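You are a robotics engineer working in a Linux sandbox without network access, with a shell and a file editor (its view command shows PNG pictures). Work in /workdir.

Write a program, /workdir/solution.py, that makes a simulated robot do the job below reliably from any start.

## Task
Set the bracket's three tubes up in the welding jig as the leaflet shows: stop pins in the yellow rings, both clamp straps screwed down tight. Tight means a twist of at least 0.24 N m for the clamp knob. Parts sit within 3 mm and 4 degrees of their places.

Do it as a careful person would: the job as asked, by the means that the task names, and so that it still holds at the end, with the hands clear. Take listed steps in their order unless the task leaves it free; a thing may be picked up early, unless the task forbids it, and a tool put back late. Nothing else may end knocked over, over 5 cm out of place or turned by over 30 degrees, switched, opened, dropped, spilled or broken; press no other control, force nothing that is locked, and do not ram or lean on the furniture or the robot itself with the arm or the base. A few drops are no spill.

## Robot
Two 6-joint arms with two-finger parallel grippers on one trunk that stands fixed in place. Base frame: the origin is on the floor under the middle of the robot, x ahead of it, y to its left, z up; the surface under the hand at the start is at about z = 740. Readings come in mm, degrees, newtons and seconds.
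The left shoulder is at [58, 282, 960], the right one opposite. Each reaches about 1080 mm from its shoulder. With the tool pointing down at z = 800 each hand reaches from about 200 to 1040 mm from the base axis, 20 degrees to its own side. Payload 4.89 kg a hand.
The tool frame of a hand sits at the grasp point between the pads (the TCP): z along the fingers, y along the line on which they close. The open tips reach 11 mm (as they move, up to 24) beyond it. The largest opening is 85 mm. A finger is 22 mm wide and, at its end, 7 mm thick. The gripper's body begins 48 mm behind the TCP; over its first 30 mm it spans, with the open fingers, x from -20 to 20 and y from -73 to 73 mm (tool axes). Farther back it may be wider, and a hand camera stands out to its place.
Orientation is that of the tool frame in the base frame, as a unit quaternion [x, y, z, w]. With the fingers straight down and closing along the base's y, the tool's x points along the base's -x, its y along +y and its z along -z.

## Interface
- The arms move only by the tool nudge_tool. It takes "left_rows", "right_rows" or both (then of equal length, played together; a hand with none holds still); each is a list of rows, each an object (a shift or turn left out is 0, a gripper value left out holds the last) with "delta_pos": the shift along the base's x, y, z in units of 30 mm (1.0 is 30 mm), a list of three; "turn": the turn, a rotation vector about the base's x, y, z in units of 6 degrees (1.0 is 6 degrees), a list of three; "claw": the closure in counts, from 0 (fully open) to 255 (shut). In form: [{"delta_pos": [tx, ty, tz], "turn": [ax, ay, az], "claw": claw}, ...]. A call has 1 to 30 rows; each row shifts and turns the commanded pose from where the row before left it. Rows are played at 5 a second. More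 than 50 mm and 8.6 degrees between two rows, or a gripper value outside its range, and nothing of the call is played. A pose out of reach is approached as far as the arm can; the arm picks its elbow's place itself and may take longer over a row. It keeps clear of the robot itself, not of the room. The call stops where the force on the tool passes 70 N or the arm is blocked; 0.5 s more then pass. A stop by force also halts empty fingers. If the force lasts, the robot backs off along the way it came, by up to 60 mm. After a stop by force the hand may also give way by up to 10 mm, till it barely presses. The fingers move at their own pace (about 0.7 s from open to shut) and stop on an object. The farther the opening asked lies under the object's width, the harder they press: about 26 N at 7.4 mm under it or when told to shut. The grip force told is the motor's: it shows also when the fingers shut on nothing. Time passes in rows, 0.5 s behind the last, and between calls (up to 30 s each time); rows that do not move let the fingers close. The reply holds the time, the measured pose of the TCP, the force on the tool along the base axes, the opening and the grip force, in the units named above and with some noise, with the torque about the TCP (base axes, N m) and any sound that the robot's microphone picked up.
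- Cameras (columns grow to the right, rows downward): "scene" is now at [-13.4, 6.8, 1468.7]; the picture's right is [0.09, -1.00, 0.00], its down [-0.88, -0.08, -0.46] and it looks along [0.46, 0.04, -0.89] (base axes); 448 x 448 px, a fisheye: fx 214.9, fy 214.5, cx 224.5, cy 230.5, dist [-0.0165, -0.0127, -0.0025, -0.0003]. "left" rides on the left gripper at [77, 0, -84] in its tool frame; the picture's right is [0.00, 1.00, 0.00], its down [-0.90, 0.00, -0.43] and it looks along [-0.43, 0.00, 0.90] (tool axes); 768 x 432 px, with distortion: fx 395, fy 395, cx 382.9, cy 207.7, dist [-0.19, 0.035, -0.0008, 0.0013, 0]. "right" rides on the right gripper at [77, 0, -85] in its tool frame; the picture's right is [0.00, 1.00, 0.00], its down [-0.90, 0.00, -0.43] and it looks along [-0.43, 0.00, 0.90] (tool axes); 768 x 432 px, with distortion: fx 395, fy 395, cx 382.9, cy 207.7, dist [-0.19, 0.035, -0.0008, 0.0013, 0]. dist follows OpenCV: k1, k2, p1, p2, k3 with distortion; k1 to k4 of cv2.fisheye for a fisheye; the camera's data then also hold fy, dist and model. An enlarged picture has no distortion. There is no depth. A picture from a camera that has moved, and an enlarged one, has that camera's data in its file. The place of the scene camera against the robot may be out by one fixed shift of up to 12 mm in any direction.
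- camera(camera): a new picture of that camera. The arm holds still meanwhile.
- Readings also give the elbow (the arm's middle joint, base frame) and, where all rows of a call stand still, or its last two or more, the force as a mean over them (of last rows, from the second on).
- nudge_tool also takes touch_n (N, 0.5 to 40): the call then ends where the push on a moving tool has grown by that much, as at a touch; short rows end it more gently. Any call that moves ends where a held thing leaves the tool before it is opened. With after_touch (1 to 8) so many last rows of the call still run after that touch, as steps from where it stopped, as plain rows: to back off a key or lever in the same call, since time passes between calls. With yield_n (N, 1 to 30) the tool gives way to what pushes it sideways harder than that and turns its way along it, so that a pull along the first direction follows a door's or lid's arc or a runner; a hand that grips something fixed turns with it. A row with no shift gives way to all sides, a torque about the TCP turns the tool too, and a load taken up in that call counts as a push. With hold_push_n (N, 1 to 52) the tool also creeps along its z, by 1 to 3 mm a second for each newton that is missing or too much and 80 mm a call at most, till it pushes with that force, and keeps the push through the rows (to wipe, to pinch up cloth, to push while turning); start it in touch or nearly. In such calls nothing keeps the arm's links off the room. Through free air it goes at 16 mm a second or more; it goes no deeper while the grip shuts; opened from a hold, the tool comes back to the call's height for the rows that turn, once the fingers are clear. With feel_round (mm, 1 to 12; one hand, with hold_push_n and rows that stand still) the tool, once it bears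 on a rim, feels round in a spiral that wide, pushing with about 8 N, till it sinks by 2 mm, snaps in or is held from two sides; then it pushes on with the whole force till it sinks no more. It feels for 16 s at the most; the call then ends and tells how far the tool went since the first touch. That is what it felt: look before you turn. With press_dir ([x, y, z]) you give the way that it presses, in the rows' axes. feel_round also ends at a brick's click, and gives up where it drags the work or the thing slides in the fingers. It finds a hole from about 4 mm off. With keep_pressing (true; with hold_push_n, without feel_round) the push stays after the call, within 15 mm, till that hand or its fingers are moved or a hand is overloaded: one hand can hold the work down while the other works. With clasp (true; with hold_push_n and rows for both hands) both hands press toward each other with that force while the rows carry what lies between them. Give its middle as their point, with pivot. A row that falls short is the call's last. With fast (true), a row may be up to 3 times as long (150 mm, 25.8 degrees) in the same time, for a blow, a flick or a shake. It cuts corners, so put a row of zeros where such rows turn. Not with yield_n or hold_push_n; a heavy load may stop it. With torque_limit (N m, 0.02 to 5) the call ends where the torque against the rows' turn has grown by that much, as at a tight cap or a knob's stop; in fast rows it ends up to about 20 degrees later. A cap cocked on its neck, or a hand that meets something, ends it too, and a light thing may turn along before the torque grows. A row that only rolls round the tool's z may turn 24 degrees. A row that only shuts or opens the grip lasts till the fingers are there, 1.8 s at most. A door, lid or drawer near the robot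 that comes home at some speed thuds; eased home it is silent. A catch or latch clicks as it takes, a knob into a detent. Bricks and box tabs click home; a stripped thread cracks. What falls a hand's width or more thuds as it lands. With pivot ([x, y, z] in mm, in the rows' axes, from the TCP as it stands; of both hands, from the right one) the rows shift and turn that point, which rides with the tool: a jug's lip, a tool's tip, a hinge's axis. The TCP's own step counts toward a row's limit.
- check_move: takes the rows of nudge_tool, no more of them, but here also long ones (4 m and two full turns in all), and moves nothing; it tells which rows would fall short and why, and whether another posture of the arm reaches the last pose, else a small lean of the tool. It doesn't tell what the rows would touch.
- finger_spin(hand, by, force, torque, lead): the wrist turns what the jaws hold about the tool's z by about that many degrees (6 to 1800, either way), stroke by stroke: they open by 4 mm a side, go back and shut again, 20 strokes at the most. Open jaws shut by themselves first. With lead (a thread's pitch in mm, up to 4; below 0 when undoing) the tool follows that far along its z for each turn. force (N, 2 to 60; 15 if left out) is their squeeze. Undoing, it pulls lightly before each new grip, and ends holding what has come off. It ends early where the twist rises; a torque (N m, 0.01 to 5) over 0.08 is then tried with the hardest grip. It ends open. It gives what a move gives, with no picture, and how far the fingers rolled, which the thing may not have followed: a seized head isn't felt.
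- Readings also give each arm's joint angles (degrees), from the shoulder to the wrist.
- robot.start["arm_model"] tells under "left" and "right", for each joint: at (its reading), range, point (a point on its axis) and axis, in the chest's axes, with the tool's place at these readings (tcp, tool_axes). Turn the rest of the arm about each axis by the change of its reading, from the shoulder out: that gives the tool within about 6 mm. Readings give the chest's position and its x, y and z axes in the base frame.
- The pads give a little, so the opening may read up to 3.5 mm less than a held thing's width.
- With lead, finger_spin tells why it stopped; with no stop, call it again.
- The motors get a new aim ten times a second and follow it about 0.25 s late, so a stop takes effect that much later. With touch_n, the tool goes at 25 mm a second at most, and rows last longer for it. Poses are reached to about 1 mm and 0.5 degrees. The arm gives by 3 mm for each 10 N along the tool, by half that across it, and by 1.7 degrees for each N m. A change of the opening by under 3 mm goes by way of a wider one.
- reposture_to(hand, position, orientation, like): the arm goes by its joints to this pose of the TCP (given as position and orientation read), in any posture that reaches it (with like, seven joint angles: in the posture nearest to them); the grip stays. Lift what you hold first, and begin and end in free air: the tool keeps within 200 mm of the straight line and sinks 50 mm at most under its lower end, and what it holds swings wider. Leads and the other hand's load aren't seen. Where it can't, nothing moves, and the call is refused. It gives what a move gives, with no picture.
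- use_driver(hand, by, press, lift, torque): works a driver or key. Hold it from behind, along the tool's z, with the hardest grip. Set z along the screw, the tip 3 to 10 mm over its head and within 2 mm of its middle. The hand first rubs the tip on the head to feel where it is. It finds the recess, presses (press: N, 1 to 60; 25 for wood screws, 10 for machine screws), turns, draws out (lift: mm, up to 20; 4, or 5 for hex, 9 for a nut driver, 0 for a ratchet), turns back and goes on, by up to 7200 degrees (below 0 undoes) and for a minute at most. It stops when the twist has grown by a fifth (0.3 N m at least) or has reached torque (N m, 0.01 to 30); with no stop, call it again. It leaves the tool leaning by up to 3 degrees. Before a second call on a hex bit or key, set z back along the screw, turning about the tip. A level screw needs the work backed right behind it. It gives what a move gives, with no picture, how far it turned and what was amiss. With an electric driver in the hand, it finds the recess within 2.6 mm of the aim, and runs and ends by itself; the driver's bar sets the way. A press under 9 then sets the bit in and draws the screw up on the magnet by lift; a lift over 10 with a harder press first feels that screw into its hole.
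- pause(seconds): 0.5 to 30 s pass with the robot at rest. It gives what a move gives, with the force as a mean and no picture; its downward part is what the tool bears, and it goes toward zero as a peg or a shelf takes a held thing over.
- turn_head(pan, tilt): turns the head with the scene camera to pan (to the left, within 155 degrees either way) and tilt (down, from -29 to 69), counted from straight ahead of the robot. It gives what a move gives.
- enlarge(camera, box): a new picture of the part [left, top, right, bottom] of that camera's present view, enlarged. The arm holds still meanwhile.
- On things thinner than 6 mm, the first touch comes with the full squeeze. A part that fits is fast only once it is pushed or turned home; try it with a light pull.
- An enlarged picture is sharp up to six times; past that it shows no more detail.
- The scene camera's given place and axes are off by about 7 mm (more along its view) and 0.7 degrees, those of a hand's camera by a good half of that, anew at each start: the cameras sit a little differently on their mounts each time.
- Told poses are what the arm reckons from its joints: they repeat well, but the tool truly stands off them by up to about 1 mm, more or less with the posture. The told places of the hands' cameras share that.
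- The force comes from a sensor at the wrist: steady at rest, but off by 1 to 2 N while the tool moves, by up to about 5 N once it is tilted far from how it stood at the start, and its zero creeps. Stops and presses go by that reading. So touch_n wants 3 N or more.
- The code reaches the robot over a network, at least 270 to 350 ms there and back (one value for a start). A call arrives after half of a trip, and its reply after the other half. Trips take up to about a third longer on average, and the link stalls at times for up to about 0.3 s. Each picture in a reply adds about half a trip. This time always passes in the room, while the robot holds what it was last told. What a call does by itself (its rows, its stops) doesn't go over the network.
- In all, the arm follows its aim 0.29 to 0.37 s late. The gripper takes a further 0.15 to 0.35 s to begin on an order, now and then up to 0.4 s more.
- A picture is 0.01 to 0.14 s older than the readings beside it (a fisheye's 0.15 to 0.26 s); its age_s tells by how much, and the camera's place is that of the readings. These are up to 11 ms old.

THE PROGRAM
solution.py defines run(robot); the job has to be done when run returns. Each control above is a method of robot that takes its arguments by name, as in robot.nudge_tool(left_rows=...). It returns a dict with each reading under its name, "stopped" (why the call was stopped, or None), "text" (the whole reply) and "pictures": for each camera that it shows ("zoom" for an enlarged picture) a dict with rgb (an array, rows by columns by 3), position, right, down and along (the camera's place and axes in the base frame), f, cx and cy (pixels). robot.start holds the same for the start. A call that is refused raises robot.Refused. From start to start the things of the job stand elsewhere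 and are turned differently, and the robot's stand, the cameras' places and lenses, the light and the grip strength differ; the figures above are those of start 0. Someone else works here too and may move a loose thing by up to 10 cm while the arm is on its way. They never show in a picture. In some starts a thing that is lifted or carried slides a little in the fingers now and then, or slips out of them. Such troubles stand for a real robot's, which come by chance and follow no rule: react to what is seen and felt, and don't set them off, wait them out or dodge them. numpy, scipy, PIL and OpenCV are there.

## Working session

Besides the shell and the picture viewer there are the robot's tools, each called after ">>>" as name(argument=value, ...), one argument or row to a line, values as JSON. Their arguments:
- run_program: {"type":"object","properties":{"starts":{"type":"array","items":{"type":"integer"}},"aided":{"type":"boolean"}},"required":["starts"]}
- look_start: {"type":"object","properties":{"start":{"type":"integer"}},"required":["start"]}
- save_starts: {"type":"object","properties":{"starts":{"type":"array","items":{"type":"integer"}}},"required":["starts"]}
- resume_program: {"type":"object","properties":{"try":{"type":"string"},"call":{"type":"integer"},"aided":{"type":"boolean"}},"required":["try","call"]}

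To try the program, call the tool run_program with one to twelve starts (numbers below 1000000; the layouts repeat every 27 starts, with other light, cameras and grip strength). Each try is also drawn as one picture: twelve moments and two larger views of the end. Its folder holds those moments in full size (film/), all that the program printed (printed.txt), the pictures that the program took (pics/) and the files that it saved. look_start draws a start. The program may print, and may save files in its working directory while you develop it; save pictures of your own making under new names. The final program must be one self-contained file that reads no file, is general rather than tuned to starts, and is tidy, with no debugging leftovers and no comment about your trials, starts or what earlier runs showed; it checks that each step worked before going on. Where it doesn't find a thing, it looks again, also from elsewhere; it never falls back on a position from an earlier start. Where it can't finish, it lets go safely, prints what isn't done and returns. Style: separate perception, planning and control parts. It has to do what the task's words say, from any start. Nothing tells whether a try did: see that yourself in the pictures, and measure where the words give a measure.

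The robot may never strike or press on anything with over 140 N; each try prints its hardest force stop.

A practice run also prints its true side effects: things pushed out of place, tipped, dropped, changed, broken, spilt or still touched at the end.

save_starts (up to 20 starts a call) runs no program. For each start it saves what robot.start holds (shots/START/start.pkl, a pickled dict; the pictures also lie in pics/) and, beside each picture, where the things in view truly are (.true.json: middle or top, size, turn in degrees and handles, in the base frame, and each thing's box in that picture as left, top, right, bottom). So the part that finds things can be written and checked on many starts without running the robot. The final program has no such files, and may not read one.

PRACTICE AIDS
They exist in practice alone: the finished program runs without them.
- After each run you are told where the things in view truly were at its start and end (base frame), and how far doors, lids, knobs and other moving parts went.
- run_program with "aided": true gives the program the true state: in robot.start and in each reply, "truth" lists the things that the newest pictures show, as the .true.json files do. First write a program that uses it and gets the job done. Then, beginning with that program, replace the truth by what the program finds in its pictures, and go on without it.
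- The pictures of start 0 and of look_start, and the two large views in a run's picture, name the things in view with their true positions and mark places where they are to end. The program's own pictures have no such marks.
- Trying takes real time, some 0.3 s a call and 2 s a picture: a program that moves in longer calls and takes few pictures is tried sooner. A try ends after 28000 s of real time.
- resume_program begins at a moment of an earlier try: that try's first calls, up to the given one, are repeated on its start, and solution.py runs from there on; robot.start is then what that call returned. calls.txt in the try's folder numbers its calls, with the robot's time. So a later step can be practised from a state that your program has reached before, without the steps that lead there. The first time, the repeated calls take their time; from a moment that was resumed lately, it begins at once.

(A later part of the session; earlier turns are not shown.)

```bash
cd /workdir && cat src/e_plan.py
```

```text
# ======================================================================================
# Planning: grasps, places to look from, and ways to get there
# ======================================================================================

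APPROACH = 70.0
CLEAR_LEVEL = 78.0


def gaps(points, needs, solids, within=20.0):
    """The room left between the points and each solid that is near them."""
    found = []
    for solid in nearby(solids, points, within):
        near = ((points > solid.low - within) & (points < solid.high + within)).all(1)
        if near.any():
            found.append((solid.distance(points[near]) - needs[near]).min())
    return np.array(found)


def hand_gaps(tools, opening, solids):
    points, needs = hand_skin(round(opening))
    return gaps(np.vstack([apply(tool, points) for tool in tools]), np.tile(needs, len(tools)), solids)


def height_of_hand(scene, tool):
    """How high the open hand's lowest point is over the jig."""
    return apply(tool, hand_skin(WIDEST)[0])[:, 2].min() - scene.jig[2, 3]


def finger_places(tools):
    """About where the two fingertips are for each tool pose."""
    return np.stack([tools[..., :3, :] @ [0, side, 20, 1] for side in (20, -20)], -2)


def crowding(tool, width, opening, solids, own, slides=()):
    """The cost of how near the hand comes to things as it closes in on a part or leaves it; the bench comes first."""
    closed = hand_gaps([tool] + [moved(tool, -sum(slides[i:])) for i in range(len(slides))], width, solids[1:])
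    if (closed < 0.6).any():
        return np.inf
    swept = [tool @ shift(0, 0, -back) for back in (0, 8, 18, 35, APPROACH)]
    room = np.r_[closed, hand_gaps(swept, opening, solids[1:] + own)]
    floor = np.r_[hand_gaps([tool], width, solids[:1]), hand_gaps([tool], opening, solids[:1])]
    if (np.r_[room, floor] < 0.6).any():
        return np.inf
    return float(np.sum(np.maximum(5 - np.r_[room, floor], 0) ** 2) / 8 + 2 * np.sum(np.maximum(2.5 - room, 0) ** 2))


def strain(arm, tools):
    """The cost of each tool pose for the arm; infinite where it is out of reach."""
    postures = arm.postures(tools)
    lean = np.degrees(np.arccos(np.clip(-tools[..., 2, 2], -1, 1)))
    roll = np.abs(postures[..., 5])
    across = -np.sign(arm.shoulder[1]) * tools[..., 1, 3]
    cost = ((lean / 22) ** 2 + (np.maximum(30 - arm.spare_reach(postures), 0) / 12) ** 2
            + roll / 200 + (np.maximum(roll - 150, 0) / 12) ** 2 + (np.maximum(across - 150, 0) / 80) ** 2)
    return np.where(arm.reaches(tools) & (across < 340), cost, np.inf)


def round_hold(kind, height, depth, tilt, flip):
    """The tool's pose in a round part's frame, with the fingertips `depth` past the point at `height` on its axis."""
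    attitude = turn("y", tilt) @ turn("z", flip) @ FINGERS_DOWN
    return shift(0, 0, height) @ attitude @ shift(0, 0, depth - finger_tip(kind.width))


@lru_cache(maxsize=None)
def holds(kind):
    """Ways to hold a kind of part, as the tool's poses in the part's frame, and their costs."""
    options = []
    if kind.round:
        seats = [(1, 8, 0.0), (1, 3, 1.0), (8, 6, 0.7)] if kind is PIN else [(5, 7, 0.0), (5, 3, 1.0), (-1, 5, 3.0)]
        for (height, depth, cost), tilt, flip in product(seats, [*range(0, 91, 10), 125, 135, 145], (0, 180)):
            options.append((round_hold(kind, height, depth, tilt, flip), cost))
    else:
        (length, _, top), tip = kind.points.max(0), finger_tip(kind.width)
        pad = corners(np.linspace(-11, 11, 12), [0], np.linspace(tip - 38, tip, 39))
        floors = [(-5, 0.0), (1.2, 0.3)] if kind is STRAP else [(3, 0.0), (9, 1.5)]
        for (floor, cost), tilt, flip in product(floors, range(-60, 61, 10), (0, 180)):
            hold = turn("y", tilt) @ turn("z", flip) @ FINGERS_DOWN
            hold = moved(hold, UP * (floor - top - apply(hold, pad)[:, 2].min()))
            touching = apply(hold, pad)[np.abs(apply(hold, pad)[:, 2]) <= top]
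            for offset in (0, 7, -7, 14, -14, 24, -24, 36, -36, 50, -50):
                if abs(offset) < 0.5 * length:
                    options.append((moved(hold, (offset - touching[:, 0].mean(), 0, 0)),
                                    cost + 60 / len(touching) + (offset / 15) ** 2))
    return np.array([hold for hold, _ in options]), np.array([cost for _, cost in options])


def equivalents(kind, pose):
    """The poses in which the part fills the same space, each with a cost of nothing."""
    if kind.round:
        if abs(pose[2, 2]) < 0.7:
            pose = pose @ turn("z", heading(inverse(pose)[:2, 2]))
        return [(pose @ turn("z", spin), 0.0) for spin in range(0, 360, 15)]
    return [(right_way_up(kind, pose) @ turn("z", spin), 0.0) for spin in ((0,) if kind is BRACE else (0, 180))]


@dataclass
class Transfer:
    """One hand's taking of a part from `source` to `target`."""
    hand: str
    hold: np.ndarray
    source: np.ndarray
    target: np.ndarray
    opening: float
    cost: float
    final: bool


def lifted(scene, kind, pose):
    """The part raised straight up until it is clear of all that stands on the jig."""
    return moved(pose, UP * max(scene.jig[2, 3] + CLEAR_LEVEL - bottom_of(kind, pose), 0))


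def plan_transfer(scene, arms, part, sources, targets, limit=60.0, final=True):
    """The cheapest direct transfer, or None; sources and targets are (pose, cost) pairs."""
    kind, solids, own = part.kind, scene.obstacles(part), part.solids()
    grips, grip_costs = holds(kind)
    openings = [(14, 0.0), (7, 2.0)] + [(24, 2.0), (36, 3.0)] * (kind.round and not final)
    slides = SLIDES[kind] @ scene.jig[:3, :3].T if final and kind in SLIDES else ()
    best = None

    def strains(arm, options):
        poses = np.array([pose for pose, _ in options])
        rises = np.array([lifted(scene, kind, pose) for pose in poses])
        tools = poses[None] @ grips[:, None]
        free = arm.reaches(tools @ shift(0, 0, -APPROACH)) & arm.reaches((0.5 * (poses + rises))[None] @ grips[:, None])
        repeats = sum(np.linalg.norm(finger_places(tools)[..., 0, :] - place, axis=-1) < 6 for place in scene.tried)
        return np.where(free, strain(arm, tools) + [cost for _, cost in options] + 6 * repeats, np.inf)

    def cheapest(grip, options, costs, openings, bound, taken):
        choice = (bound, None, None)
        for index in np.argsort(costs):
            for opening, extra in openings:
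                if costs[index] + extra < choice[0]:
                    pose = options[index][0]
                    near = (Part(kind, pose).solids(), slides) if taken else (own,)
                    cost = costs[index] + extra + crowding(pose @ grip, kind.width, kind.width + opening, solids, *near)
                    if cost < choice[0]:
                        choice = (cost, pose, kind.width + opening)
        return choice

    for hand, arm in arms.items() if sources and targets else ():
        taking, putting = strains(arm, sources), strains(arm, targets)
        least = grip_costs + taking.min(1) + putting.min(1)
        for i in np.argsort(least):
            if least[i] >= limit:
                break
            budget = limit - grip_costs[i]
            take, source, opening = cheapest(grips[i], sources, taking[i], openings, budget - putting[i].min(), False)
            if source is not None:
                put, target, _ = cheapest(grips[i], targets, putting[i], [(8, 0.0)], budget - take, True)
                if target is not None:
                    limit = grip_costs[i] + take + put
                    best = Transfer(hand, grips[i], source, target, opening, limit, final)
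    return best


def room_around(scene, part, pose):
    """How far each point on the part, in this pose, is from all else; the bench's edge counts too."""
    skin = apply(pose, part.kind.skin)
    local = apply(inverse(scene.jig), skin)[:, :2]
    to_things = [solid.distance(skin) for solid in nearby(scene.obstacles(part)[1:], skin, 30)]
    return np.min([*(local - BENCH.low[:2]).T + 10, *(BENCH.high[:2] - local).T, *to_things], 0)


def free_spots(scene, part):
    """Poses for the part on clear bench, handy ones first; a round part that is upside down is laid on its side."""
    kind, attitude = part.kind, frame(axes=levelled(part.kind, part.pose)[:3, :3])
    standing = kind.round and attitude[2, 2] > 0.7
    rest = set_on(kind, turn("y", 90) if kind.round and not standing else attitude, scene.jig[2, 3] + BENCH_LEVEL)
    places = apply(scene.jig, corners(np.arange(-170, 140, 30), np.arange(-480, 481, 30), [0])) * [1, 1, 0]
    order = np.linalg.norm(places[:, :2] - part.centre[:2], axis=1) + 2 * np.maximum(places[:, 0] - 800, 0)
    for place in places[np.argsort(order)]:
        poses = [moved(turn("z", yaw) @ rest, place) for yaw in ((0,) if standing else range(0, 360, 45))]
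        poses = [pose for pose in poses if room_around(scene, part, pose).min() > 28]
        if poses:
            yield poses


def spare_places(scene, part):
    """Targets for a part that only has to get out of the way."""
    poses = [pose for spot in islice(free_spots(scene, part), 0, 24, 4) for pose in spot]
    return [option for pose in poses for option in equivalents(part.kind, pose)]


def loose_fits(part):
    """Poses into which the shutting fingers would level or swivel the part; good enough on the way to clear bench."""
    kind = part.kind
    rest = set_on(kind, levelled(kind, part.pose), bottom_of(kind, part.pose))
    poses = [rest] if lean_of(kind, part.pose) > 5 else []
    if kind.round and abs(rest[2, 2]) < 0.7:
        middle = apply(rest, (kind.points.min(0) + kind.points.max(0)) / 2)
        poses += [frame(middle) @ turn("z", swivel) @ frame(axes=rest[:3, :3]) for swivel in (-60, -30, 30, 60, 90)]
    return [(twin, 4.0) for pose in poses for twin, _ in equivalents(kind, pose)]


def plan_tipping(scene, arms, part):
    """A transfer that takes a bar by its upper edge and leans it over on clear bench, so that it falls flat."""
    kind, pose = part.kind, right_way_up(part.kind, part.pose)
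    source = shift(*pose[:2, 3], bottom_of(kind, pose) + 21.5) @ turn("z", heading(pose[:3, 0]))
    lean = turn("x", -55 * np.sign(roll_of(pose)))
    targets = [(shift(*rest[:2, 3], scene.jig[2, 3] + BENCH_LEVEL + 32) @ turn("z", heading(rest[:3, 0])) @ lean, 0.0)
               for spot in islice(free_spots(scene, part), 0, 40, 4) for rest in spot]
    return plan_transfer(scene, arms, part, [(source, 0.0)], targets, final=False)


def plan_move(scene, arms, part, targets):
    """The next transfer that brings a part to one of the targets, by way of clear bench if need be."""
    kind, sources = part.kind, equivalents(part.kind, part.pose)
    direct = plan_transfer(scene, arms, part, sources, targets)
    if direct is not None and direct.cost < 22:
        return direct
    if not kind.round and abs(roll_of(right_way_up(kind, part.pose))) > 22:
        return plan_tipping(scene, arms, part) or direct
    sources += loose_fits(part)
    escape = plan_transfer(scene, arms, part, sources, spare_places(scene, part), final=False)
    limit = 80.0 if direct is None else direct.cost - 10
    for spot in islice(free_spots(scene, part), 0, 24, 4) if escape is not None else ():
        onward = [(pose, plan_transfer(scene, arms, part, equivalents(kind, pose), targets, 25)) for pose in spot]
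        stops = [(twin, plan.cost) for pose, plan in onward if plan is not None for twin, _ in equivalents(kind, pose)]
        first = plan_transfer(scene, arms, part, sources, stops, limit, final=False)
        if first is not None:
            return first
    return direct or escape


@dataclass
class Push:
    """Shut fingers that come down at `tool` and shove a part over the bench `by` a shift."""
    hand: str
    tool: np.ndarray
    by: np.ndarray


def pushing_tools(part, way):
    """Tool poses with the shut fingers just behind a part that is to go this way."""
    level = max(bottom_of(part.kind, part.pose) + 2.5, apply(part.pose, part.kind.points)[:, 2].max() - 11)
    for yaw, tilt in product((0, 90, 180, 270), range(-60, 61, 10)):
        tool = turn("z", heading(way) + yaw) @ turn("y", tilt) @ FINGERS_DOWN
        tips = apply(tool, np.vstack([pad.points for pad in fingers(0)[:2]]))
        tool = moved(tool, [*part.centre[:2], level] - tips[tips[:, 2] < tips[:, 2].min() + 0.1].mean(0))
        while (hand_gaps([tool], 0, part.solids()) < 4).any():
            tool = moved(tool, -3 * way)
        yield tool


def plan_push(scene, arms, part):
    """A push that brings a part which no grip can get at nearer, or out from between other things."""
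    def awkwardness(by):
        distance = min(norm((part.centre + by - arm.shoulder)[:2]) for arm in arms.values())
        hemmed_in = (room_around(scene, part, moved(part.pose, by)) < 20).mean()
        return 10 * hemmed_in + max(distance - 820, 0) / 20 + norm(by) / 100

    along = heading(part.pose[:3, 2 if part.kind.round and abs(part.pose[2, 2]) < 0.7 else 0])
    shifts = [length * turn("z", along + way)[:3, 0] for way in (0, 90, 180, 270) for length in (40, 80, 120, 160)]
    least, shares = min(room_around(scene, part, part.pose).min(), 6) - 1.5, np.linspace(0, 1, 17)
    for by in sorted(shifts, key=awkwardness):
        if all(room_around(scene, part, moved(part.pose, share * by)).min() > least for share in shares):
            offsets = [50 * UP, 20 * UP, *(share * by for share in shares)]
            paths = [np.array([moved(tool, step) for step in offsets]) for tool in pushing_tools(part, by / norm(by))]
            options = [(strain(arm, path).max(), hand, path) for hand, arm in arms.items() for path in paths]
            for cost, hand, path in sorted(options, key=lambda option: option[0]):
                if np.isfinite(cost) and (hand_gaps(path, 0, scene.obstacles(part)) > 2).all():
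                    return Push(hand, path[2], by)
    return None


def plan_set_down(scene, arm, part, in_hand):
    """A pose on clear bench for a part that is in the hand already."""
    solids = scene.obstacles()
    for spot in islice(free_spots(scene, part), 40):
        poses = [frame(pose[:3, 3]) @ turn("z", spin) @ frame(axes=pose[:3, :3])
                 for pose in spot for spin in (range(0, 360, 30) if len(spot) == 1 and part.kind.round else (0,))]
        costs = strain(arm, np.array(poses) @ inverse(in_hand))
        best = poses[costs.argmin()]
        if costs.min() < 12 and (hand_gaps([best @ inverse(in_hand)], part.kind.width + 9, solids[1:]) > 4).all():
            return best
    return None


def calibration_poses(arm, jig):
    """Tool poses that show the jig from different sides and with the hand turned differently."""
    bearing, side = heading(jig[:3, 3] - arm.shoulder), np.sign(arm.shoulder[1])
    for yaw, tilt, distance in ((0, 0, 400), (0, 25, 250), (90, -5, 300), (-90, -5, 300), (-150, -35, 330)):
        attitude = turn("z", bearing + side * yaw) @ turn("y", -tilt) @ FINGERS_DOWN
        camera = attitude @ CAMERA @ turn("x", 7)
        posture = arm.postures(moved(attitude, jig[:3, 3] - distance * camera[:3, 2] - camera[:3, 3]))
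        posture[1] -= max(15 - arm.spare_reach(posture), 0)
        yield arm.pose(posture)


@lru_cache(maxsize=None)
def outlooks():
    """Tool attitudes that put a point well above the fingers in the picture, and the line of sight of each."""
    sight = (CAMERA @ turn("x", 10))[:3, :3]
    directions = [np.eye(4)] + [turn("z", way) @ turn("y", tilt) @ turn("z", -way)
                                for tilt in (12, 22, 32, 42, 52) for way in range(0, 360, 20)]
    cameras = np.array([(way @ turn("z", spin) @ turn("x", 180))[:3, :3]
                        for way in directions for spin in range(0, 360, 15)])
    return np.array([frame(axes=camera @ sight.T) for camera in cameras]), cameras[:, :, 2]


def plan_look(scene, arm, now, points, towards, distance):
    """A tool pose from which the camera sees the points, looking about `towards`; and its cost."""
    tools, sights = outlooks()
    middle = (points.min(0) + points.max(0)) / 2
    options = []
    for stretch in (1.0, 1.3):
        tools = tools.copy()
        tools[:, :3, 3] = middle - stretch * distance * sights - tools[:, :3, :3] @ CAMERA[:3, 3]
        cameras = tools @ CAMERA
        local = (points[None] - cameras[:, None, :3, 3]) @ cameras[:, :3, :3]
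        x, y = np.moveaxis(local[..., :2] / np.maximum(local[..., 2:], 1), -1, 0)
        unseen = np.maximum.reduce([np.abs(x) - 1.0, -y - 0.5, y - 0.14, 0 * x]).mean(1)
        change = np.abs(arm.postures(tools) - arm.postures(now))[:, 3:].sum(1)
        costs = (0.25 * strain(arm, tools) + 60 * unseen + change / 120 + 5 * (stretch - 1)
                 + (np.degrees(np.arccos(np.clip(sights @ towards / norm(towards), -1, 1))) / 8) ** 2)
        options += [(costs[i], tools[i]) for i in np.argsort(costs)[:150] if np.isfinite(costs[i])]
    solids = scene.obstacles()
    for cost, tool in sorted(options, key=lambda option: option[0]):
        if height_of_hand(scene, tool) > CLEAR_LEVEL - 15 and not (hand_gaps([tool], WIDEST, solids) < 15).any():
            return tool, cost
    return None, np.inf


def plan_route(scene, arm, start, end, opening, load=None):
    """Tool poses that lead up, over and down from start to end; `load` is a held part's points in the tool's frame."""
    points, needs = hand_skin(round(opening))
    if load is not None:
        points, needs = np.vstack([points, load]), np.r_[needs, np.zeros(len(load))]
    first, last = arm.postures(start), arm.postures(end)

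    def leg(a, b):
        steps = max(norm(arm.pose(a)[:3, 3] - arm.pose(b)[:3, 3]) / 35, np.abs(a - b)[[0, 3, 4, 5]].sum() / 7.5)
        postures = np.linspace(a, b, int(np.ceil(steps)) + 1)[1:]
        postures[:, 1] -= np.maximum(3 - arm.spare_reach(postures), 0)
        return [arm.pose(posture) for posture in postures]

    def room(pose):
        return min(gaps(apply(pose, points), needs, [scene.leaflet]), default=np.inf)

    least = min(10.0, room(start) - 2, room(end) - 2)
    hang = max(pose[2, 3] - apply(pose, points)[:, 2].min() for pose in [start] + leg(first, last))
    cruise = scene.jig[2, 3] + CLEAR_LEVEL + hang
    for back, rise in ((0, 0), (50, 0), (100, 30), (200, 60), (300, 150)):
        stations = [first, first.copy(), first.copy(), last.copy(), last.copy(), last]
        for station in stations[1:5]:
            station[2] = max(station[2], cruise + rise)
        for station in stations[2:4]:
            station[1] = min(station[1], max(station[1] - back, 520))
        route = [pose for a, b in zip(stations, stations[1:]) for pose in leg(a, b)]
        if all(room(pose) >= least for pose in route):
            return route[:-1] + [end]
    return None


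@dataclass
class Stroke:
    """A hand's grip on a knob in the knob's frame, and the turns about the stud between which it can screw."""
    hand: str
    hold: np.ndarray
    first: float
    last: float


def plan_stroke(scene, arms, knob, drop):
    """The longest, most upright stroke for a knob that has `drop` still to go; far studs need the hand to lean."""
    solids, spins = scene.obstacles(knob), np.arange(360, -360, -6)
    options = []
    for (hand, arm), tilt, flip in product(arms.items(), range(0, 41, 5), (0, 180)):
        hold = round_hold(KNOB, 5, 7, tilt, flip)
        tools = np.array([frame(knob.centre) @ turn("z", spin) @ hold for spin in spins])
        free = arm.reaches(tools, 12, 8) & arm.reaches(tools @ shift(0, 0, -APPROACH))
        edges = np.flatnonzero(np.diff(np.r_[0, free, 0]))
        for begin, end in zip(edges[::2], edges[1::2] - 1):
            if end - begin >= 8:
                options.append((tilt / 5 + 40 / (end - begin) + strain(arm, tools[begin:end]).mean() / 4,
                                tools[begin:end + 1:3], Stroke(hand, hold, spins[begin], spins[end])))
    for _, tools, stroke in sorted(options, key=lambda option: option[0]):
        if not (hand_gaps([moved(tool, -drop * UP) for tool in tools], KNOB.width + 12, solids) < 2).any():
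            return stroke
    return None
```

```bash
cd /workdir && cat src/f_control.py
```

```text
# ======================================================================================
# Control: moving, feeling, gripping and screwing
# ======================================================================================

TWIST_AIMED_AT, TWIST_ENOUGH = 0.42, 0.30
THREAD_PITCH = 1.25
THINNEST_GRIP = 5.0


class Mishap(Exception):
    """Something did not go as planned; the job looks again and has another try."""


class Link:
    """The robot and its newest readings."""

    def __init__(self, robot):
        self.robot, self.readings = robot, robot.start

    def nudge(self, hand, rows, **options):
        try:
            self.readings = self.robot.nudge_tool(**{hand + "_rows": rows}, **options)
        except self.robot.Refused as refusal:
            raise Mishap(f"a move was refused ({refusal})") from refusal
        return self.readings["stopped"]


class Arm:
    def __init__(self, link, name):
        self.link, self.name = link, name
        start = link.robot.start
        self.kinematics = Kinematics(start["arm_model"][name], np.array(start["chest position"]))
        self.mount, self.wood = np.eye(4), None
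        self.load, self.gripping = None, False
        self.aim = self.pose

    def reading(self, name):
        return np.array(self.link.readings[f"{self.name}_{name}"], float)

    @property
    def pose(self):
        return frame(self.reading("position"), Rotation.from_quat(self.reading("orientation")).as_matrix())

    @property
    def opening(self):
        return float(self.reading("gripper_width"))

    def look(self):
        picture = self.link.robot.camera(camera=self.name)["pictures"][self.name]
        return View(picture, self.mount, self.pose, self.opening, self.wood)

    def play(self, rows, **options):
        """Plays the rows and returns why they were stopped, if they were."""
        stopped = None
        while rows and not stopped:
            stopped, rows = self.link.nudge(self.name, rows[:30], **options), rows[30:]
            if stopped or (not rows and norm(difference(self.pose, self.aim)[0]) > 8):
                self.aim = self.pose
            if self.load is not None and not self.load.held:
                raise Mishap(f"the {self.load.kind.name} slipped out of the fingers")
        return stopped

    def rows_along(self, poses, stride):
        """The rows that lead the arm's aim along the poses."""
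        rows = []
        for pose in poses:
            offset, rotation = difference(self.aim, pose)
            count = int(max(norm(offset) // stride, norm(rotation) // 8.4)) + 1
            rows += [{"delta_pos": list(offset / count / 30), "turn": list(rotation / count / 6)}] * count
            self.aim = pose
        return rows

    def follow(self, poses, opening=None):
        """Goes through free air along the poses."""
        rows = self.rows_along(poses, 40) + [{}]
        if opening is not None:
            rows[0] = {**rows[0], "claw": claw_for(opening)}
        stopped = self.play(rows)
        offset, rotation = difference(self.pose, poses[-1])
        if norm(offset) > 1.5 or norm(rotation) > 1.5:
            self.aim = self.pose
        if stopped or norm(offset) > 8 or norm(rotation) > 4:
            raise Mishap(f"the {self.name} arm did not get where it should ({stopped or 'it fell short'})")

    def settle(self, pose):
        """Goes to the pose and takes out what error is left."""
        for tolerance in (0.5, 0.8):
            offset, rotation = difference(self.pose, pose)
            if norm(offset) > tolerance or norm(rotation) > tolerance:
                self.aim = self.pose
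                self.follow([pose])

    def feel(self, pose, force=5.0, creep=0.0):
        """Goes slowly toward the pose, creeping over the last `creep` mm; tells whether it touched something."""
        way = norm(difference(self.aim, pose)[0])
        rows = self.rows_along([between(self.aim, pose, 1 - creep / way)], 4) if way > creep else []
        rows += self.rows_along([pose], 1.4) if creep else []
        return bool(self.play(rows, touch_n=force))

    def feel_round(self, radius):
        self.play([{}] * 3, hold_push_n=7, feel_round=radius, press_dir=[0, 0, -1])
        self.aim = self.pose

    def set_opening(self, opening):
        self.gripping = opening == 0
        self.play([{"claw": claw_for(opening)}])

    def twist_about(self, centre):
        """The torque on the hand about the upright line through the centre."""
        lever = (self.pose[:3, 3] - centre) / 1000
        return float((self.reading("torque") + np.cross(lever, self.reading("wrist_force")))[2])


def claw_for(opening):
    return int(np.clip(round(255 - 3 * opening), 0, 255))


class Load:
    """A part in a hand."""

    def __init__(self, arm, kind, pose, least_width):
        self.arm, self.kind, self.least_width = arm, kind, least_width
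        self.pose = self.origin = pose

    @property
    def pose(self):
        return self.arm.pose @ self.in_hand

    @pose.setter
    def pose(self, pose):
        self.in_hand = inverse(self.arm.pose) @ pose

    @property
    def held(self):
        return self.arm.opening > self.least_width - 2

    def tool_for(self, pose):
        return pose @ inverse(self.in_hand)

    def settle(self, pose):
        self.arm.settle(self.tool_for(pose))

    def feel(self, pose, force=5.0, creep=30.0):
        return self.arm.feel(self.tool_for(pose), force, creep)

    def height_over(self, pose):
        return self.pose[2, 3] - pose[2, 3]


def close_in(arm, kind, tool):
    """Brings the open fingers along their length to either side of a part."""
    arm.settle(tool @ shift(0, 0, -APPROACH))
    if arm.feel(tool, 4.0):
        if (tool[:3, 3] - arm.pose[:3, 3]) @ tool[:3, 2] > 3:
            raise Mishap(f"the fingers met something on their way to the {kind.name}")
        arm.follow([moved(arm.pose, 0.7 * UP)])


def take(arm, kind, tool, pose, squarely):
    """Grips a part that is at `pose` when the tool is at `tool`, and eases it up."""
    least_width, most_width = (kind.width - 4, kind.width + 4) if squarely else (THINNEST_GRIP, arm.opening - 3)
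    arm.set_opening(0)
    if not least_width <= arm.opening <= most_width:
        raise Mishap(f"the fingers shut to {arm.opening:.0f} mm, which is not the {kind.name}")
    across = arm.pose[:3, 1]
    arm.load = Load(arm, kind, moved(pose, across * (across @ (arm.pose[:3, 3] - tool[:3, 3]))), least_width)
    if arm.feel(moved(arm.pose, 16 * UP), 15.0):
        raise Mishap(f"the {kind.name} does not come up freely")


def let_go(arm):
    """Opens the fingers a little and draws them back along their length."""
    arm.load = None
    if arm.gripping:
        arm.set_opening(arm.opening + 9)
    arm.feel(arm.pose @ shift(0, 0, -25), 10.0)
    arm.play(arm.rows_along([arm.pose @ shift(0, 0, -30)], 40) + [{}])


def shove(arm, tool, by):
    """Brings the shut fingers down behind a part and pushes it along."""
    arm.settle(moved(tool, 50 * UP))
    if arm.feel(tool, 4.0):
        raise Mishap("the fingers came down on something")
    arm.feel(moved(tool, by), 15.0)
    arm.feel(moved(arm.pose, -4 * by / norm(by) + 4 * UP), 15.0)
    arm.follow([moved(arm.pose, 50 * UP)])


def set_down(load, pose):
    """Lowers the part onto the bench; a rolled hand leaves its lower finger room to open."""
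    if not load.feel(moved(pose, -25 * UP), creep=32):
        raise Mishap(f"the {load.kind.name} found no support")
    if abs(load.arm.pose[2, 1]) > 0.3:
        load.arm.follow([moved(load.arm.pose, 4 * UP)])


def lower_tube(load, goal, aside):
    """Lowers a tube onto the jig beside its place; one that hangs askew is pressed level."""
    load.settle(moved(goal, aside + 40 * UP))
    load.feel(moved(goal, aside - 12 * UP), 6.0, creep=18)
    if load.height_over(goal) > 2.5:
        load.feel(moved(goal, aside - 15 * UP), 14.0)


def slide_home(load, goal, jig):
    """Slides a tube against its stops both ways, and again a little higher until it goes no farther."""
    ways, level = np.sign(SLIDES[load.kind]) @ jig[:3, :3].T, load.pose[2, 3]
    for lift in (0.6, 1.2, 1.8):
        before = load.pose[:3, 3]
        for way, other in zip(ways, ways[::-1]):
            load.settle(frame([*load.pose[:2, 3], level + lift] - 0.8 * other, goal[:3, :3]))
            ahead = (goal[:3, 3] - load.pose[:3, 3]) @ way
            if not load.feel(moved(load.pose, (max(ahead, 0) + 14) * way), 7.0):
                raise Mishap(f"the {load.kind.name} met no stop")
        load.feel(moved(load.pose, 7 * sum(ways)), 10.0)
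        if (ways @ (load.pose[:3, 3] - before)).max() < 1.0:
            break
    load.feel(moved(load.pose, -3 * UP), 4.0)


def insert(load, goal, aside, free_height):
    """Lowers a pin into its hole, or a strap or knob over its stud; they meet at `free_height` over the goal."""
    start = moved(goal, (free_height + 6) * UP)
    if load.feel(moved(start, aside), creep=0):
        raise Mishap(f"the {load.kind.name} came down on something")
    if np.any(aside):
        load.feel(start, 8.0)
    load.settle(start)
    load.feel(moved(goal, -6 * UP), creep=44)
    if load.height_over(goal) > 3:
        load.arm.feel_round(4)
    if load.height_over(goal) < -5 or norm((load.pose - goal)[:2, 3]) > 6:
        raise Mishap(f"the {load.kind.name} missed its seat")


class Screwing:
    """A hand at work on a knob that stands on its stud; the open fingers are round the knob at first."""

    def __init__(self, arm, stroke, centre):
        self.arm, self.stroke, self.centre = arm, stroke, centre
        self.hold, self.spin = stroke.hold, (stroke.first + stroke.last) / 2
        self.turned, self.idle_twists = 0.0, {}

    @property
    def twist(self):
        """The twist that the knob takes; what the sensor shows with open fingers varies along the stroke."""
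        idle = np.interp(self.spin, *zip(*sorted(self.idle_twists.items())))
        return self.arm.twist_about(self.centre) - idle

    def arc(self, end, pitch):
        spins = np.linspace(self.spin, end, int(abs(end - self.spin) // 8) + 2)[1:]
        return [frame(self.centre + UP * pitch * (spin - self.spin) / 360) @ turn("z", spin) @ self.hold
                for spin in spins]

    def regrip(self):
        """Goes back with open fingers and grips anew; the knob's lobes set the hand a little off its axis."""
        arm = self.arm
        arm.set_opening(KNOB.width + 11)
        self.hold, self.idle_twists = self.stroke.hold, {self.spin: arm.twist_about(self.centre)}
        arm.follow(self.arc(self.stroke.first, 0))
        self.spin = self.stroke.first
        self.idle_twists[self.spin] = arm.twist_about(self.centre)
        arm.set_opening(0)
        if abs(arm.opening - KNOB.width) > 4:
            raise Mishap("the fingers missed the knob")
        self.hold = self.hold @ shift(0, np.clip((inverse(arm.aim) @ arm.pose)[1, 3], -2, 2), 0)

    def advance(self, degrees, **options):
        """Turns the knob on, and tells whether that was stopped."""
        if not self.arm.gripping or self.spin - self.stroke.last < 6:
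            self.regrip()
        end = max(self.stroke.last, self.spin - degrees)
        stopped = self.arm.play(self.arm.rows_along(self.arc(end, THREAD_PITCH), 40) + [{}], **options)
        middle = (self.spin + end) / 2
        made = self.spin - middle - wrapped(heading((self.arm.aim @ inverse(self.hold))[:3, 0]) - middle)
        self.spin, self.turned = self.spin - made, self.turned + made
        self.centre = self.centre - UP * THREAD_PITCH * made / 360
        trace(f"turned {self.turned:.0f} torque {self.twist:.2f} {degrees} {bool(stopped)} F {self.arm.reading('wrist_force')} w {self.arm.opening} dy {(inverse(self.stroke.hold) @ self.hold)[1, 3]:.1f}")
        return bool(stopped)

    def tighten(self):
        """Runs the knob down in long strokes, then in small steps once it resists; returns the greatest twist felt.

        A weak grip skips over the lobes short of the twist aimed at; a lesser twist, felt repeatedly, will then do.
        """
        small_steps, twists = 0, []
        while self.turned < 3200:
            stopped = self.advance(5) if small_steps else self.advance(220, torque_limit=0.15)
            if small_steps:
                twists.append(self.twist)
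                if self.twist > TWIST_AIMED_AT or sum(felt > TWIST_ENOUGH for felt in twists) >= 6:
                    return max(twists)
            small_steps = 16 if stopped or self.twist > 0.15 else max(small_steps - 1, 0)
        raise Mishap("the knob turns without getting tight")
```

```bash
cd /workdir && cat src/b_models.py && cat src/c_view.py
```

```text
# ======================================================================================
# Models: the parts, the jig and its bench, and the hand
# ======================================================================================


class Solid:
    """A convex body, as its corner points and the planes of its faces."""

    def __init__(self, points, planes=None):
        self.points = np.asarray(points, float)
        self.planes = np.unique(ConvexHull(self.points).equations.round(4), axis=0) if planes is None else planes
        self.low, self.high = self.points.min(0), self.points.max(0)

    def at(self, pose):
        normals = self.planes[:, :3] @ pose[:3, :3].T
        return Solid(apply(pose, self.points), np.column_stack([normals, self.planes[:, 3] - normals @ pose[:3, 3]]))

    def distance(self, points):
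        return (points @ self.planes[:, :3].T + self.planes[:, 3]).max(-1)

    def hides(self, eye, points, grown=0.0):
        """Whether the body lies between the eye and each point."""
        height = self.planes[:, :3] @ eye + self.planes[:, 3] - grown
        slope = (points - eye) @ self.planes[:, :3].T
        crossing = -height / np.where(np.abs(slope) < 1e-9, 1e-9, slope)
        enters = np.where(slope <= -1e-9, crossing, 0).max(-1)
        leaves = np.where(slope > -1e-9, crossing, 1).min(-1)
        return np.maximum(enters, 0) < np.minimum(leaves, 1)

    @cached_property
    def creases(self):
        """Points along the edges, each with the edge's direction, its share of the length, and both faces' normals."""
        hull = ConvexHull(self.points)
        normals = hull.equations[:, :3]
        rows = []
        for face, neighbours in enumerate(hull.neighbors):
            for corner, other in enumerate(neighbours):
                if other > face and normals[face] @ normals[other] < 0.9999:
                    a, b = self.points[np.delete(hull.simplices[face], corner)]
                    count = int(np.clip(norm(b - a) // 2, 1, 40))
                    rows += [(a + (b - a) * (i + 0.5) / count, (b - a) / count, normals[face], normals[other])
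                             for i in range(count)]
        return np.array(rows).transpose(1, 0, 2)

    def skin(self, spacing):
        """Points spread over the body's surface."""
        hull = ConvexHull(self.points)
        points = [self.points]
        for a, b, c in self.points[hull.simplices]:
            count = int(2 * max(norm(b - a), norm(c - a), norm(c - b)) / spacing) + 1
            u, v = (np.indices((count + 1, count + 1)) / count).reshape(2, -1, 1)
            points.append((a + u * (b - a) + v * (c - a))[(u + v)[:, 0] <= 1 + 1e-9])
        points = np.vstack(points)
        return points[np.unique(np.round(points / spacing), axis=0, return_index=True)[1]]


def nearby(solids, points, within):
    """The solids whose bounding boxes come that close to the bounding box of the points."""
    low, high = points.min(0) - within, points.max(0) + within
    return [solid for solid in solids if (solid.high > low).all() and (solid.low < high).all()]


def box(xs, ys, zs):
    return Solid(corners(xs, ys, zs))


def turned_body(*profile, count=24):
    """A body of revolution from (radius, z) pairs."""
    return Solid(np.vstack([circle(radius, z, count) for radius, z in profile]))


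def tube(length, mitre=0.0):
    """Square tube along x with rounded edges; a mitre shortens its +y face at both ends."""
    quarter = circle(2.5, 0, 12)[:4, :2] + 10.0
    section = np.vstack([quarter * signs for signs in product((1, -1), repeat=2)])
    return Solid([(end * (length / 2 - mitre * (y + 12.5)), y, z) for end in (1, -1) for y, z in section])


def tube_top(length, mitre=0.0):
    """The top face alone: a tube's sides mirror whatever it lies on."""
    section = list(product((-12, 12), (11.5, 12.3)))
    return Solid([(end * (length / 2 - mitre * (y + 12.5)), y, z) for end in (1, -1) for y, z in section])


def brace_side(length, side):
    """The face that is uppermost when the brace lies on its side."""
    return box((-length / 2, length / 2), (11.5 * side, 12.3 * side), (-12, 12))


def knob_outline():
    def rim(angle, inset, z):
        radius = 17.0 + 1.8 * np.cos(np.radians(5 * angle)) - inset
        return radius * np.cos(np.radians(angle)), radius * np.sin(np.radians(angle)), z

    profile = ((1.5, -2), (0, 0), (0, 10), (1.8, 12))
    lobe = Solid([rim(angle, inset, z) for angle in range(-24, 25, 8) for inset, z in profile])
    hub = turned_body((11, -12), (11, 0), count=16)
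    return [lobe.at(turn("z", 72 * i)) for i in range(5)] + [turned_body((15.3, -1), (15.3, 11), count=15), hub]


@dataclass(eq=False)
class Kind:
    """A sort of part. Its frame has x along a bar, and z along the axis of a round part."""
    name: str
    count: int
    colour: str
    outline: list
    body: list
    width: float
    twins: list
    round: bool = False

    def outline_in(self, pose):
        return [BRACE_SIDES[int(pose[2, 1] > 0)]] if self is BRACE and abs(pose[2, 1]) > 0.7 else self.outline

    @cached_property
    def points(self):
        return np.vstack([solid.points for solid in self.body])

    @cached_property
    def skin(self):
        return np.vstack([solid.skin(5.0) for solid in self.body])


PIN_BODY = turned_body((12.5, -17.5), (12.5, 15.5), (10.5, 17.5))
PIN_SHANK = turned_body((5.7, -31.5), (7.7, -29.5), (7.7, -17.5), count=12)
STRAP_BAR = box((-50, 50), (-12.5, 12.5), (-4, 4))
KNOB_BODY = turned_body((11, -12), (18, -1), (18, 12))
BRACE_SIDES = [brace_side(149, -1), brace_side(101, 1)]
FOUR_FACES = [turn("x", roll) for roll in (0, 90, 180, 270)]

PIN = Kind("stop pin", 3, "gold", [PIN_BODY], [PIN_BODY, PIN_SHANK], 25, [np.eye(4)], round=True)
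KNOB = Kind("clamp knob", 2, "red", knob_outline(), [KNOB_BODY], 35, [np.eye(4)], round=True)
STRAP = Kind("clamp strap", 2, "green", [STRAP_BAR], [STRAP_BAR], 25, FOUR_FACES[::2])
LONG = Kind("long tube", 1, "steel", [tube_top(250)], [tube(250)], 25, FOUR_FACES)
SHORT = Kind("short tube", 1, "steel", [tube_top(175)], [tube(175)], 25, FOUR_FACES)
BRACE = Kind("brace", 1, "steel", [tube_top(149, 1.0)], [tube(149, 1.0)], 25, [np.eye(4), turn("y", 180)])
KINDS = [PIN, KNOB, STRAP, LONG, SHORT, BRACE]


@dataclass(eq=False)
class Part:
    kind: Kind
    pose: np.ndarray
    placed: bool = False
    in_the_way: bool = False

    @property
    def centre(self):
        return self.pose[:3, 3]

    def solids(self):
        return [solid.at(self.pose) for solid in self.kind.body]

    def gap_to(self, other):
        return min(solid.distance(apply(self.pose, self.kind.skin)).min() for solid in other.solids())


# The jig's frame lies in the middle of its top face, with x away from the robot.
RINGS = np.array([[100.0, -75, 0], [-50, 125, 0], [0, 25, 0]])
COVERED = [(-100, 25), (-100, 75), (0, -125), (50, -125), (50, 125), (100, 125), (100, 75)]
HOLES = np.array([(x, y, 0.0) for x in range(-100, 101, 50) for y in range(-125, 126, 50) if (x, y) not in COVERED])
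HOLE_RADIUS, RING_RADIUS = 7.9, 16.5
CLAMPS = [shift(37.5, -106.6, 0), shift(-85, 62.5, 0) @ turn("z", 90)]
STUD_TOP, BENCH_LEVEL, RAIL_LEVEL = 51.5, -16.0, -2.0

# A tube is lowered beside its place, and then slid against its stops in these two moves.
SLIDES = {LONG: np.array([(6, 0, 0), (0, 12, 0)]), SHORT: np.array([(0, 6, 0), (12, 0, 0)]),
          BRACE: np.array([(8, 0, 0), (0, 8, 0)])}

BENCH = box((-215, 485), (-600, 600), (-60, BENCH_LEVEL))
PLATE = box((-125, 125), (-150, 150), (BENCH_LEVEL, 0))
FENCE = [box((87.5, 103.5), (59, 128.5), (0, 18)), box((38, 103.5), (112.5, 128.5), (0, 18))]
STUDS = [solid.at(clamp) for clamp in CLAMPS
         for solid in (turned_body((4, 0), (4, STUD_TOP), count=8), turned_body((8, 0), (8, 6.5), count=8))]
HEELS = [solid.at(clamp) for clamp in CLAMPS
         for solid in (box((-52, -32), (-18, 18), (0, 25)), box((-52, -32), (13.5, 18), (25, 30)),
                       box((-52, -32), (-18, -13.5), (25, 30)))]
TABS = [box((-15, 15), (-168, 168), (BENCH_LEVEL, -10))]
STRAP_REST = [box((-92, -77), (-320, -210), (BENCH_LEVEL, RAIL_LEVEL)),
              box((-32, -17), (-320, -210), (BENCH_LEVEL, RAIL_LEVEL)),
              box((-77, -32), (-275, -255), (BENCH_LEVEL, -9))]
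PIN_RACK = [box((76, 113), (-375, -225), (BENCH_LEVEL, 6)), box((85, 105), (-388, -212), (BENCH_LEVEL, -10))]
FIXTURES = [PLATE, *FENCE, *STUDS, *HEELS, *TABS, *STRAP_REST, *PIN_RACK]
RING_MARKS = [turned_body((RING_RADIUS + 1, -0.2), (RING_RADIUS + 1, 0.2), count=12).at(frame(ring)) for ring in RINGS]

# The leaflet stands like a tent; its frame lies in the middle of its front foot.
LEAFLET = Solid([(x, y, z) for y in (-210, 210) for x, z in ((0, 0), (135, 265), (193, 0))])

CAMERA = frame((77, 0, -85), np.column_stack([(0, 1, 0), (-0.9018, 0, -0.4323), (-0.4323, 0, 0.9018)]))
WIDEST = 85.0


def finger_tip(opening):
    """How far the tips reach beyond the tool's origin."""
    return 11 + np.sqrt(57.5 ** 2 - (37 - (WIDEST - opening) / 2) ** 2) - 44


@lru_cache(maxsize=None)
def fingers(opening):
    """The pads and links of both fingers, in the tool's frame."""
    tip, y = finger_tip(opening), opening / 2

    def prism(half_width, *profile):
        return [(x, y + out, tip - behind) for x in (-half_width, half_width) for out, behind in profile]

    pad = Solid(prism(11, (0, 0), (7.5, 0), (7.5, 7), (0, 38), (7.5, 38)))
    back = Solid(prism(8, (7.5, 7), (13, 14), (13, 38), (7.5, 38)))
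    link = Solid(prism(14, (0, 38), (22, 37), (31, 44), (0, 55))
                 + [(x, side, z) for x in (-19, 19) for side, z in ((71, -72), (71, -95), (10, -95), (10, -50))])
    return [solid.at(turn("z", yaw)) for solid in (pad, back, link) for yaw in (0, 180)]


PALM = box((-20, 20), (-40, 40), (-100, -48))
HAND_BACK = [turned_body((42, -100), (42, -190), count=12), box((-55, -30), (-18, 18), (-120, -83)),
             box((30, 98), (-25, 25), (-115, -82)),
             turned_body((45, -185), (70, -215), (70, -275), (45, -305), count=12)]


@lru_cache(maxsize=None)
def hand_skin(opening):
    """Points on the hand in the tool's frame, and the room that each of them needs."""
    pieces = [(solid, 3.5, 0.0) for solid in fingers(opening)[:4]]
    pieces += [(solid, 8.0, 3.0) for solid in (*fingers(opening)[4:], PALM)]
    pieces += [(solid, 18.0, 12.0) for solid in HAND_BACK]
    skins = [solid.skin(spacing) for solid, spacing, _ in pieces]
    return np.vstack(skins), np.concatenate([np.full(len(skin), piece[2]) for skin, piece in zip(skins, pieces)])


# ======================================================================================
# Perception: pictures, the jig, and where the cameras truly sit
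# ======================================================================================


def ramp(values, zero_at, one_at):
    return np.clip((values - zero_at) / (one_at - zero_at), 0, 1)


class View:
    """A hand camera's picture, with the camera's place corrected by its mounting error."""

    def __init__(self, picture, mount, tool, opening, wood=None):
        self.rgb = picture["rgb"]
        u, _, vt = np.linalg.svd(np.column_stack([picture["right"], picture["down"], picture["along"]]))
        self.told = frame(picture["position"], u @ vt)
        self.pose = self.told @ mount
        self.focal = float(picture["f"])
        self.centre = np.array([picture["cx"], picture["cy"]], float) - 0.5
        self.distortion = np.array(picture.get("dist", np.zeros(5)), float)
        self.size = np.array(self.rgb.shape[1::-1])
        self.tool, self.opening, self.wood = tool, opening, wood

    @property
    def eye(self):
        return self.pose[:3, 3]

    def project(self, points, pose=None):
        pose = self.pose if pose is None else pose
        local = (np.asarray(points, float) - pose[:3, 3]) @ pose[:3, :3]
        depth = np.maximum(local[..., 2], 1.0)
        x, y = local[..., 0] / depth, local[..., 1] / depth
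        k1, k2, p1, p2, k3 = self.distortion
        r2 = np.minimum(x * x + y * y, 4.0)
        gain = 1 + r2 * (k1 + r2 * (k2 + r2 * k3))
        return self.centre + self.focal * np.stack([x * gain + 2 * p1 * x * y + p2 * (r2 + 2 * x * x),
                                                    y * gain + p1 * (r2 + 2 * y * y) + 2 * p2 * x * y], -1)

    def inside(self, pixels, border=1.0):
        return np.all((pixels >= border) & (pixels <= self.size - 1 - border), axis=-1)

    def rays(self, pixels):
        plain = (np.asarray(pixels, float).reshape(-1, 1, 2) - self.centre) / self.focal
        plain = cv2.undistortPointsIter(plain, np.eye(3), self.distortion, None, None, (3, 25, 1e-7)).reshape(-1, 2)
        rays = np.column_stack([plain, np.ones(len(plain))]) @ self.pose[:3, :3].T
        return rays / np.linalg.norm(rays, axis=1, keepdims=True)

    def on_level(self, pixels, z):
        rays = self.rays(pixels)
        return self.eye + rays * ((z - self.eye[2]) / np.minimum(rays[:, 2], -1e-3))[:, None]

    def sample(self, image, pixels):
        """The image's values at the pixels; 0 outside it."""
        return map_coordinates(image, [pixels[..., 1], pixels[..., 0]], order=1, cval=0.0)

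    def plan_view(self, image, origin, xs, ys):
        """The image as it lies on the x-y plane of the frame `origin`: rows along x, columns along y."""
        grid = np.stack([*np.meshgrid(xs, ys, indexing="ij"), np.zeros((len(xs), len(ys)))], -1)
        pixels = self.project(apply(origin, grid)).astype(np.float32)
        return cv2.remap(image, pixels[..., 0], pixels[..., 1], cv2.INTER_LINEAR)

    @cached_property
    def hand(self):
        return [solid.at(self.tool) for solid in (*fingers(round(self.opening)), PALM)]

    @cached_property
    def channels(self):
        return cv2.split(self.rgb.astype(np.float32))

    @cached_property
    def log_colour(self):
        return np.log(cv2.GaussianBlur(self.rgb.astype(np.float32), (0, 0), 0.8) + 4)

    @cached_property
    def likeness(self):
        """How much each pixel looks like each material, from 0 to 1, judged against the bench's wood."""
        red, green, blue = np.moveaxis(self.log_colour - self.wood.astype(np.float32), -1, 0)
        cold, vivid = (blue - red) / 0.56, 2 * green - red - blue
        warm = red - green + 0.4 * vivid > 0
        neutral = ramp(np.abs(vivid), 0.3, 0.2)
        unpainted = np.maximum(ramp(cv2.GaussianBlur(vivid, (0, 0), 1.3), -0.04, 0), ramp(green, -0.2, 0.1))
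        steel = ramp(cold, 0.4, 0.64) * ramp(cold, 0.95, 0.8) * ramp(green, -1.3, -0.8) * neutral * unpainted
        glare = ramp(self.rgb.min(2).astype(np.float32), 230, 245)
        return {"gold": ramp(vivid, 0.1, 0.44) * warm,
                "green": ramp(vivid, 0.2, 0.8) * ~warm,
                "red": ramp(-vivid, 0.15, 0.6),
                "steel": np.maximum(steel, glare),
                "grey": ramp(cold, 0.15, 0.35) * ramp(cold, 0.95, 0.8) * neutral}

    def brightness(self):
        return np.log(cv2.GaussianBlur(self.rgb.astype(np.float32).mean(2), (0, 0), 0.7) + 15)


def hole_evidence(view, origin, xs, ys):
    """A plan view that is high on dark spots the size of the jig's holes."""
    step = xs[1] - xs[0]
    plan = view.plan_view(view.brightness(), origin, xs, ys)
    spots = cv2.GaussianBlur(plan, (0, 0), 11 / step) - cv2.GaussianBlur(plan, (0, 0), 3.5 / step)
    valid = cv2.erode((plan > 2).astype(np.uint8), np.ones((int(24 / step),) * 2, np.uint8))
    return cv2.GaussianBlur(np.clip(spots, -0.1, 0.3) * valid, (0, 0), 4 / step)


def match_holes(view, origin, reach, yaws):
    """The jig's pose near `origin` (within `reach` in x and y) that best explains the dark spots."""
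    step, half = 2.0, 100
    xs, ys = (np.arange(-r - half * step, r + half * step + 1, step) for r in reach)
    evidence = hole_evidence(view, origin, xs, ys)
    rgb = view.rgb.astype(np.float32) + 15
    yellow = view.plan_view(np.clip(np.log(rgb[..., 1] / rgb[..., 2]) - 0.6, 0, 0.3), origin, xs, ys)
    yellow = cv2.GaussianBlur(yellow, (0, 0), 14 / step)
    rows, columns = len(xs) - 2 * half, len(ys) - 2 * half
    best = (-np.inf, None)
    for yaw in yaws:
        score = np.zeros((rows, columns), np.float32)
        for image, places, weight in ((evidence, HOLES, 1.0), (yellow, RINGS, 4.0)):
            for i, j, _ in np.round(apply(turn("z", yaw), places) / step).astype(int) + half:
                score += weight * image[i:i + rows, j:j + columns]
        i, j = np.unravel_index(score.argmax(), score.shape)
        if score[i, j] > best[0]:
            best = (score[i, j], origin @ shift(xs[i + half], ys[j + half], 0) @ turn("z", yaw))
    return best[1]


def measure_holes(view, jig, slack=4.0):
    """The jig's holes that show clearly, as their places in the jig and their pixels."""
    image = view.brightness()
    angles = np.linspace(0, 2 * np.pi, 40, endpoint=False)
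    spokes = np.column_stack([np.cos(angles), np.sin(angles), np.zeros(40)])
    design = spokes + UP
    places, pixels = [], []
    for hole in HOLES:
        ringed = any(np.array_equal(hole, ring) for ring in RINGS)
        radius, sign = (RING_RADIUS, -1) if ringed else (HOLE_RADIUS, 1)
        centre = hole.copy()
        for span in (slack, 2.0, 1.5):
            radii = np.arange(radius - span - 0.5, radius + span + 0.5, 0.1)
            at = view.project(apply(jig, centre + spokes[:, None] * radii[:, None]))
            if not view.inside(at).all():
                break
            profile = view.sample(image, at)
            rise = sign * (profile[:, 10:] - profile[:, :-10])
            found = radii[rise.argmax(1) + 5]
            weights = np.ones(40)
            for _ in range(8):
                fit = np.linalg.lstsq(design * weights[:, None], found * weights, rcond=None)[0]
                errors = found - design @ fit
                weights = 1 / np.hypot(1, errors / 0.25)
            centre[:2] += fit[:2]
        else:
            if (np.abs(errors) < 0.55).mean() > 0.8 and abs(fit[2] - radius) < 0.9 and np.median(rise.max(1)) > 0.04:
                places.append(hole)
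                pixels.append(view.project(apply(jig, centre)))
    return np.array(places).reshape(-1, 3), np.array(pixels).reshape(-1, 2)


@dataclass
class Sighting:
    """The jig's holes as one picture shows them."""
    view: View
    places: np.ndarray
    pixels: np.ndarray

    @classmethod
    def of(cls, view, jig, reach=(16, 16), yaws=(-1, 0, 1)):
        return cls(view, *measure_holes(view, match_holes(view, jig, reach, yaws)))

    def errors(self, jig, camera=None):
        return (self.view.project(apply(jig, self.places), camera) - self.pixels).ravel() * 395 / self.view.focal


def calibrate(sightings, jig):
    """The camera's mounting error and the jig's pose that agree with sightings from several sides."""
    def poses(x):
        return displacement(x[:6]), jig @ displacement([*x[6:9], 0, 0, x[9]])

    def residuals(x):
        mount, pose = poses(x)
        arm_errors = x[10:].reshape(-1, 6)
        seen = [sighting.errors(pose, sighting.view.told @ displacement(error) @ mount) / 0.3
                for sighting, error in zip(sightings, arm_errors)]
        return np.concatenate([*seen, x[:3] / 6, x[3:6] / 0.8, (arm_errors / ([0.5] * 3 + [0.06] * 3)).ravel()])

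    start = least_squares(lambda x: residuals(np.r_[x, np.zeros(6 * len(sightings))]), np.zeros(10)).x
    fit = least_squares(residuals, np.r_[start, np.zeros(6 * len(sightings))], loss="soft_l1", f_scale=2.0)
    return poses(fit.x)


def jig_from_here(view, jig):
    """The jig's pose as this one picture has it, which takes out the arm's local error."""
    sighting = Sighting(view, *measure_holes(view, jig, 3.0))
    if len(sighting.places) < 3:
        return jig

    def pose(x):
        return frame(x[:3]) @ jig @ turn("z", x[3])

    fit = least_squares(lambda x: np.r_[sighting.errors(pose(x)) / 0.3, x / [1.0, 1.0, 0.5, 0.1]],
                        np.zeros(4), loss="soft_l1")
    return pose(fit.x)
```

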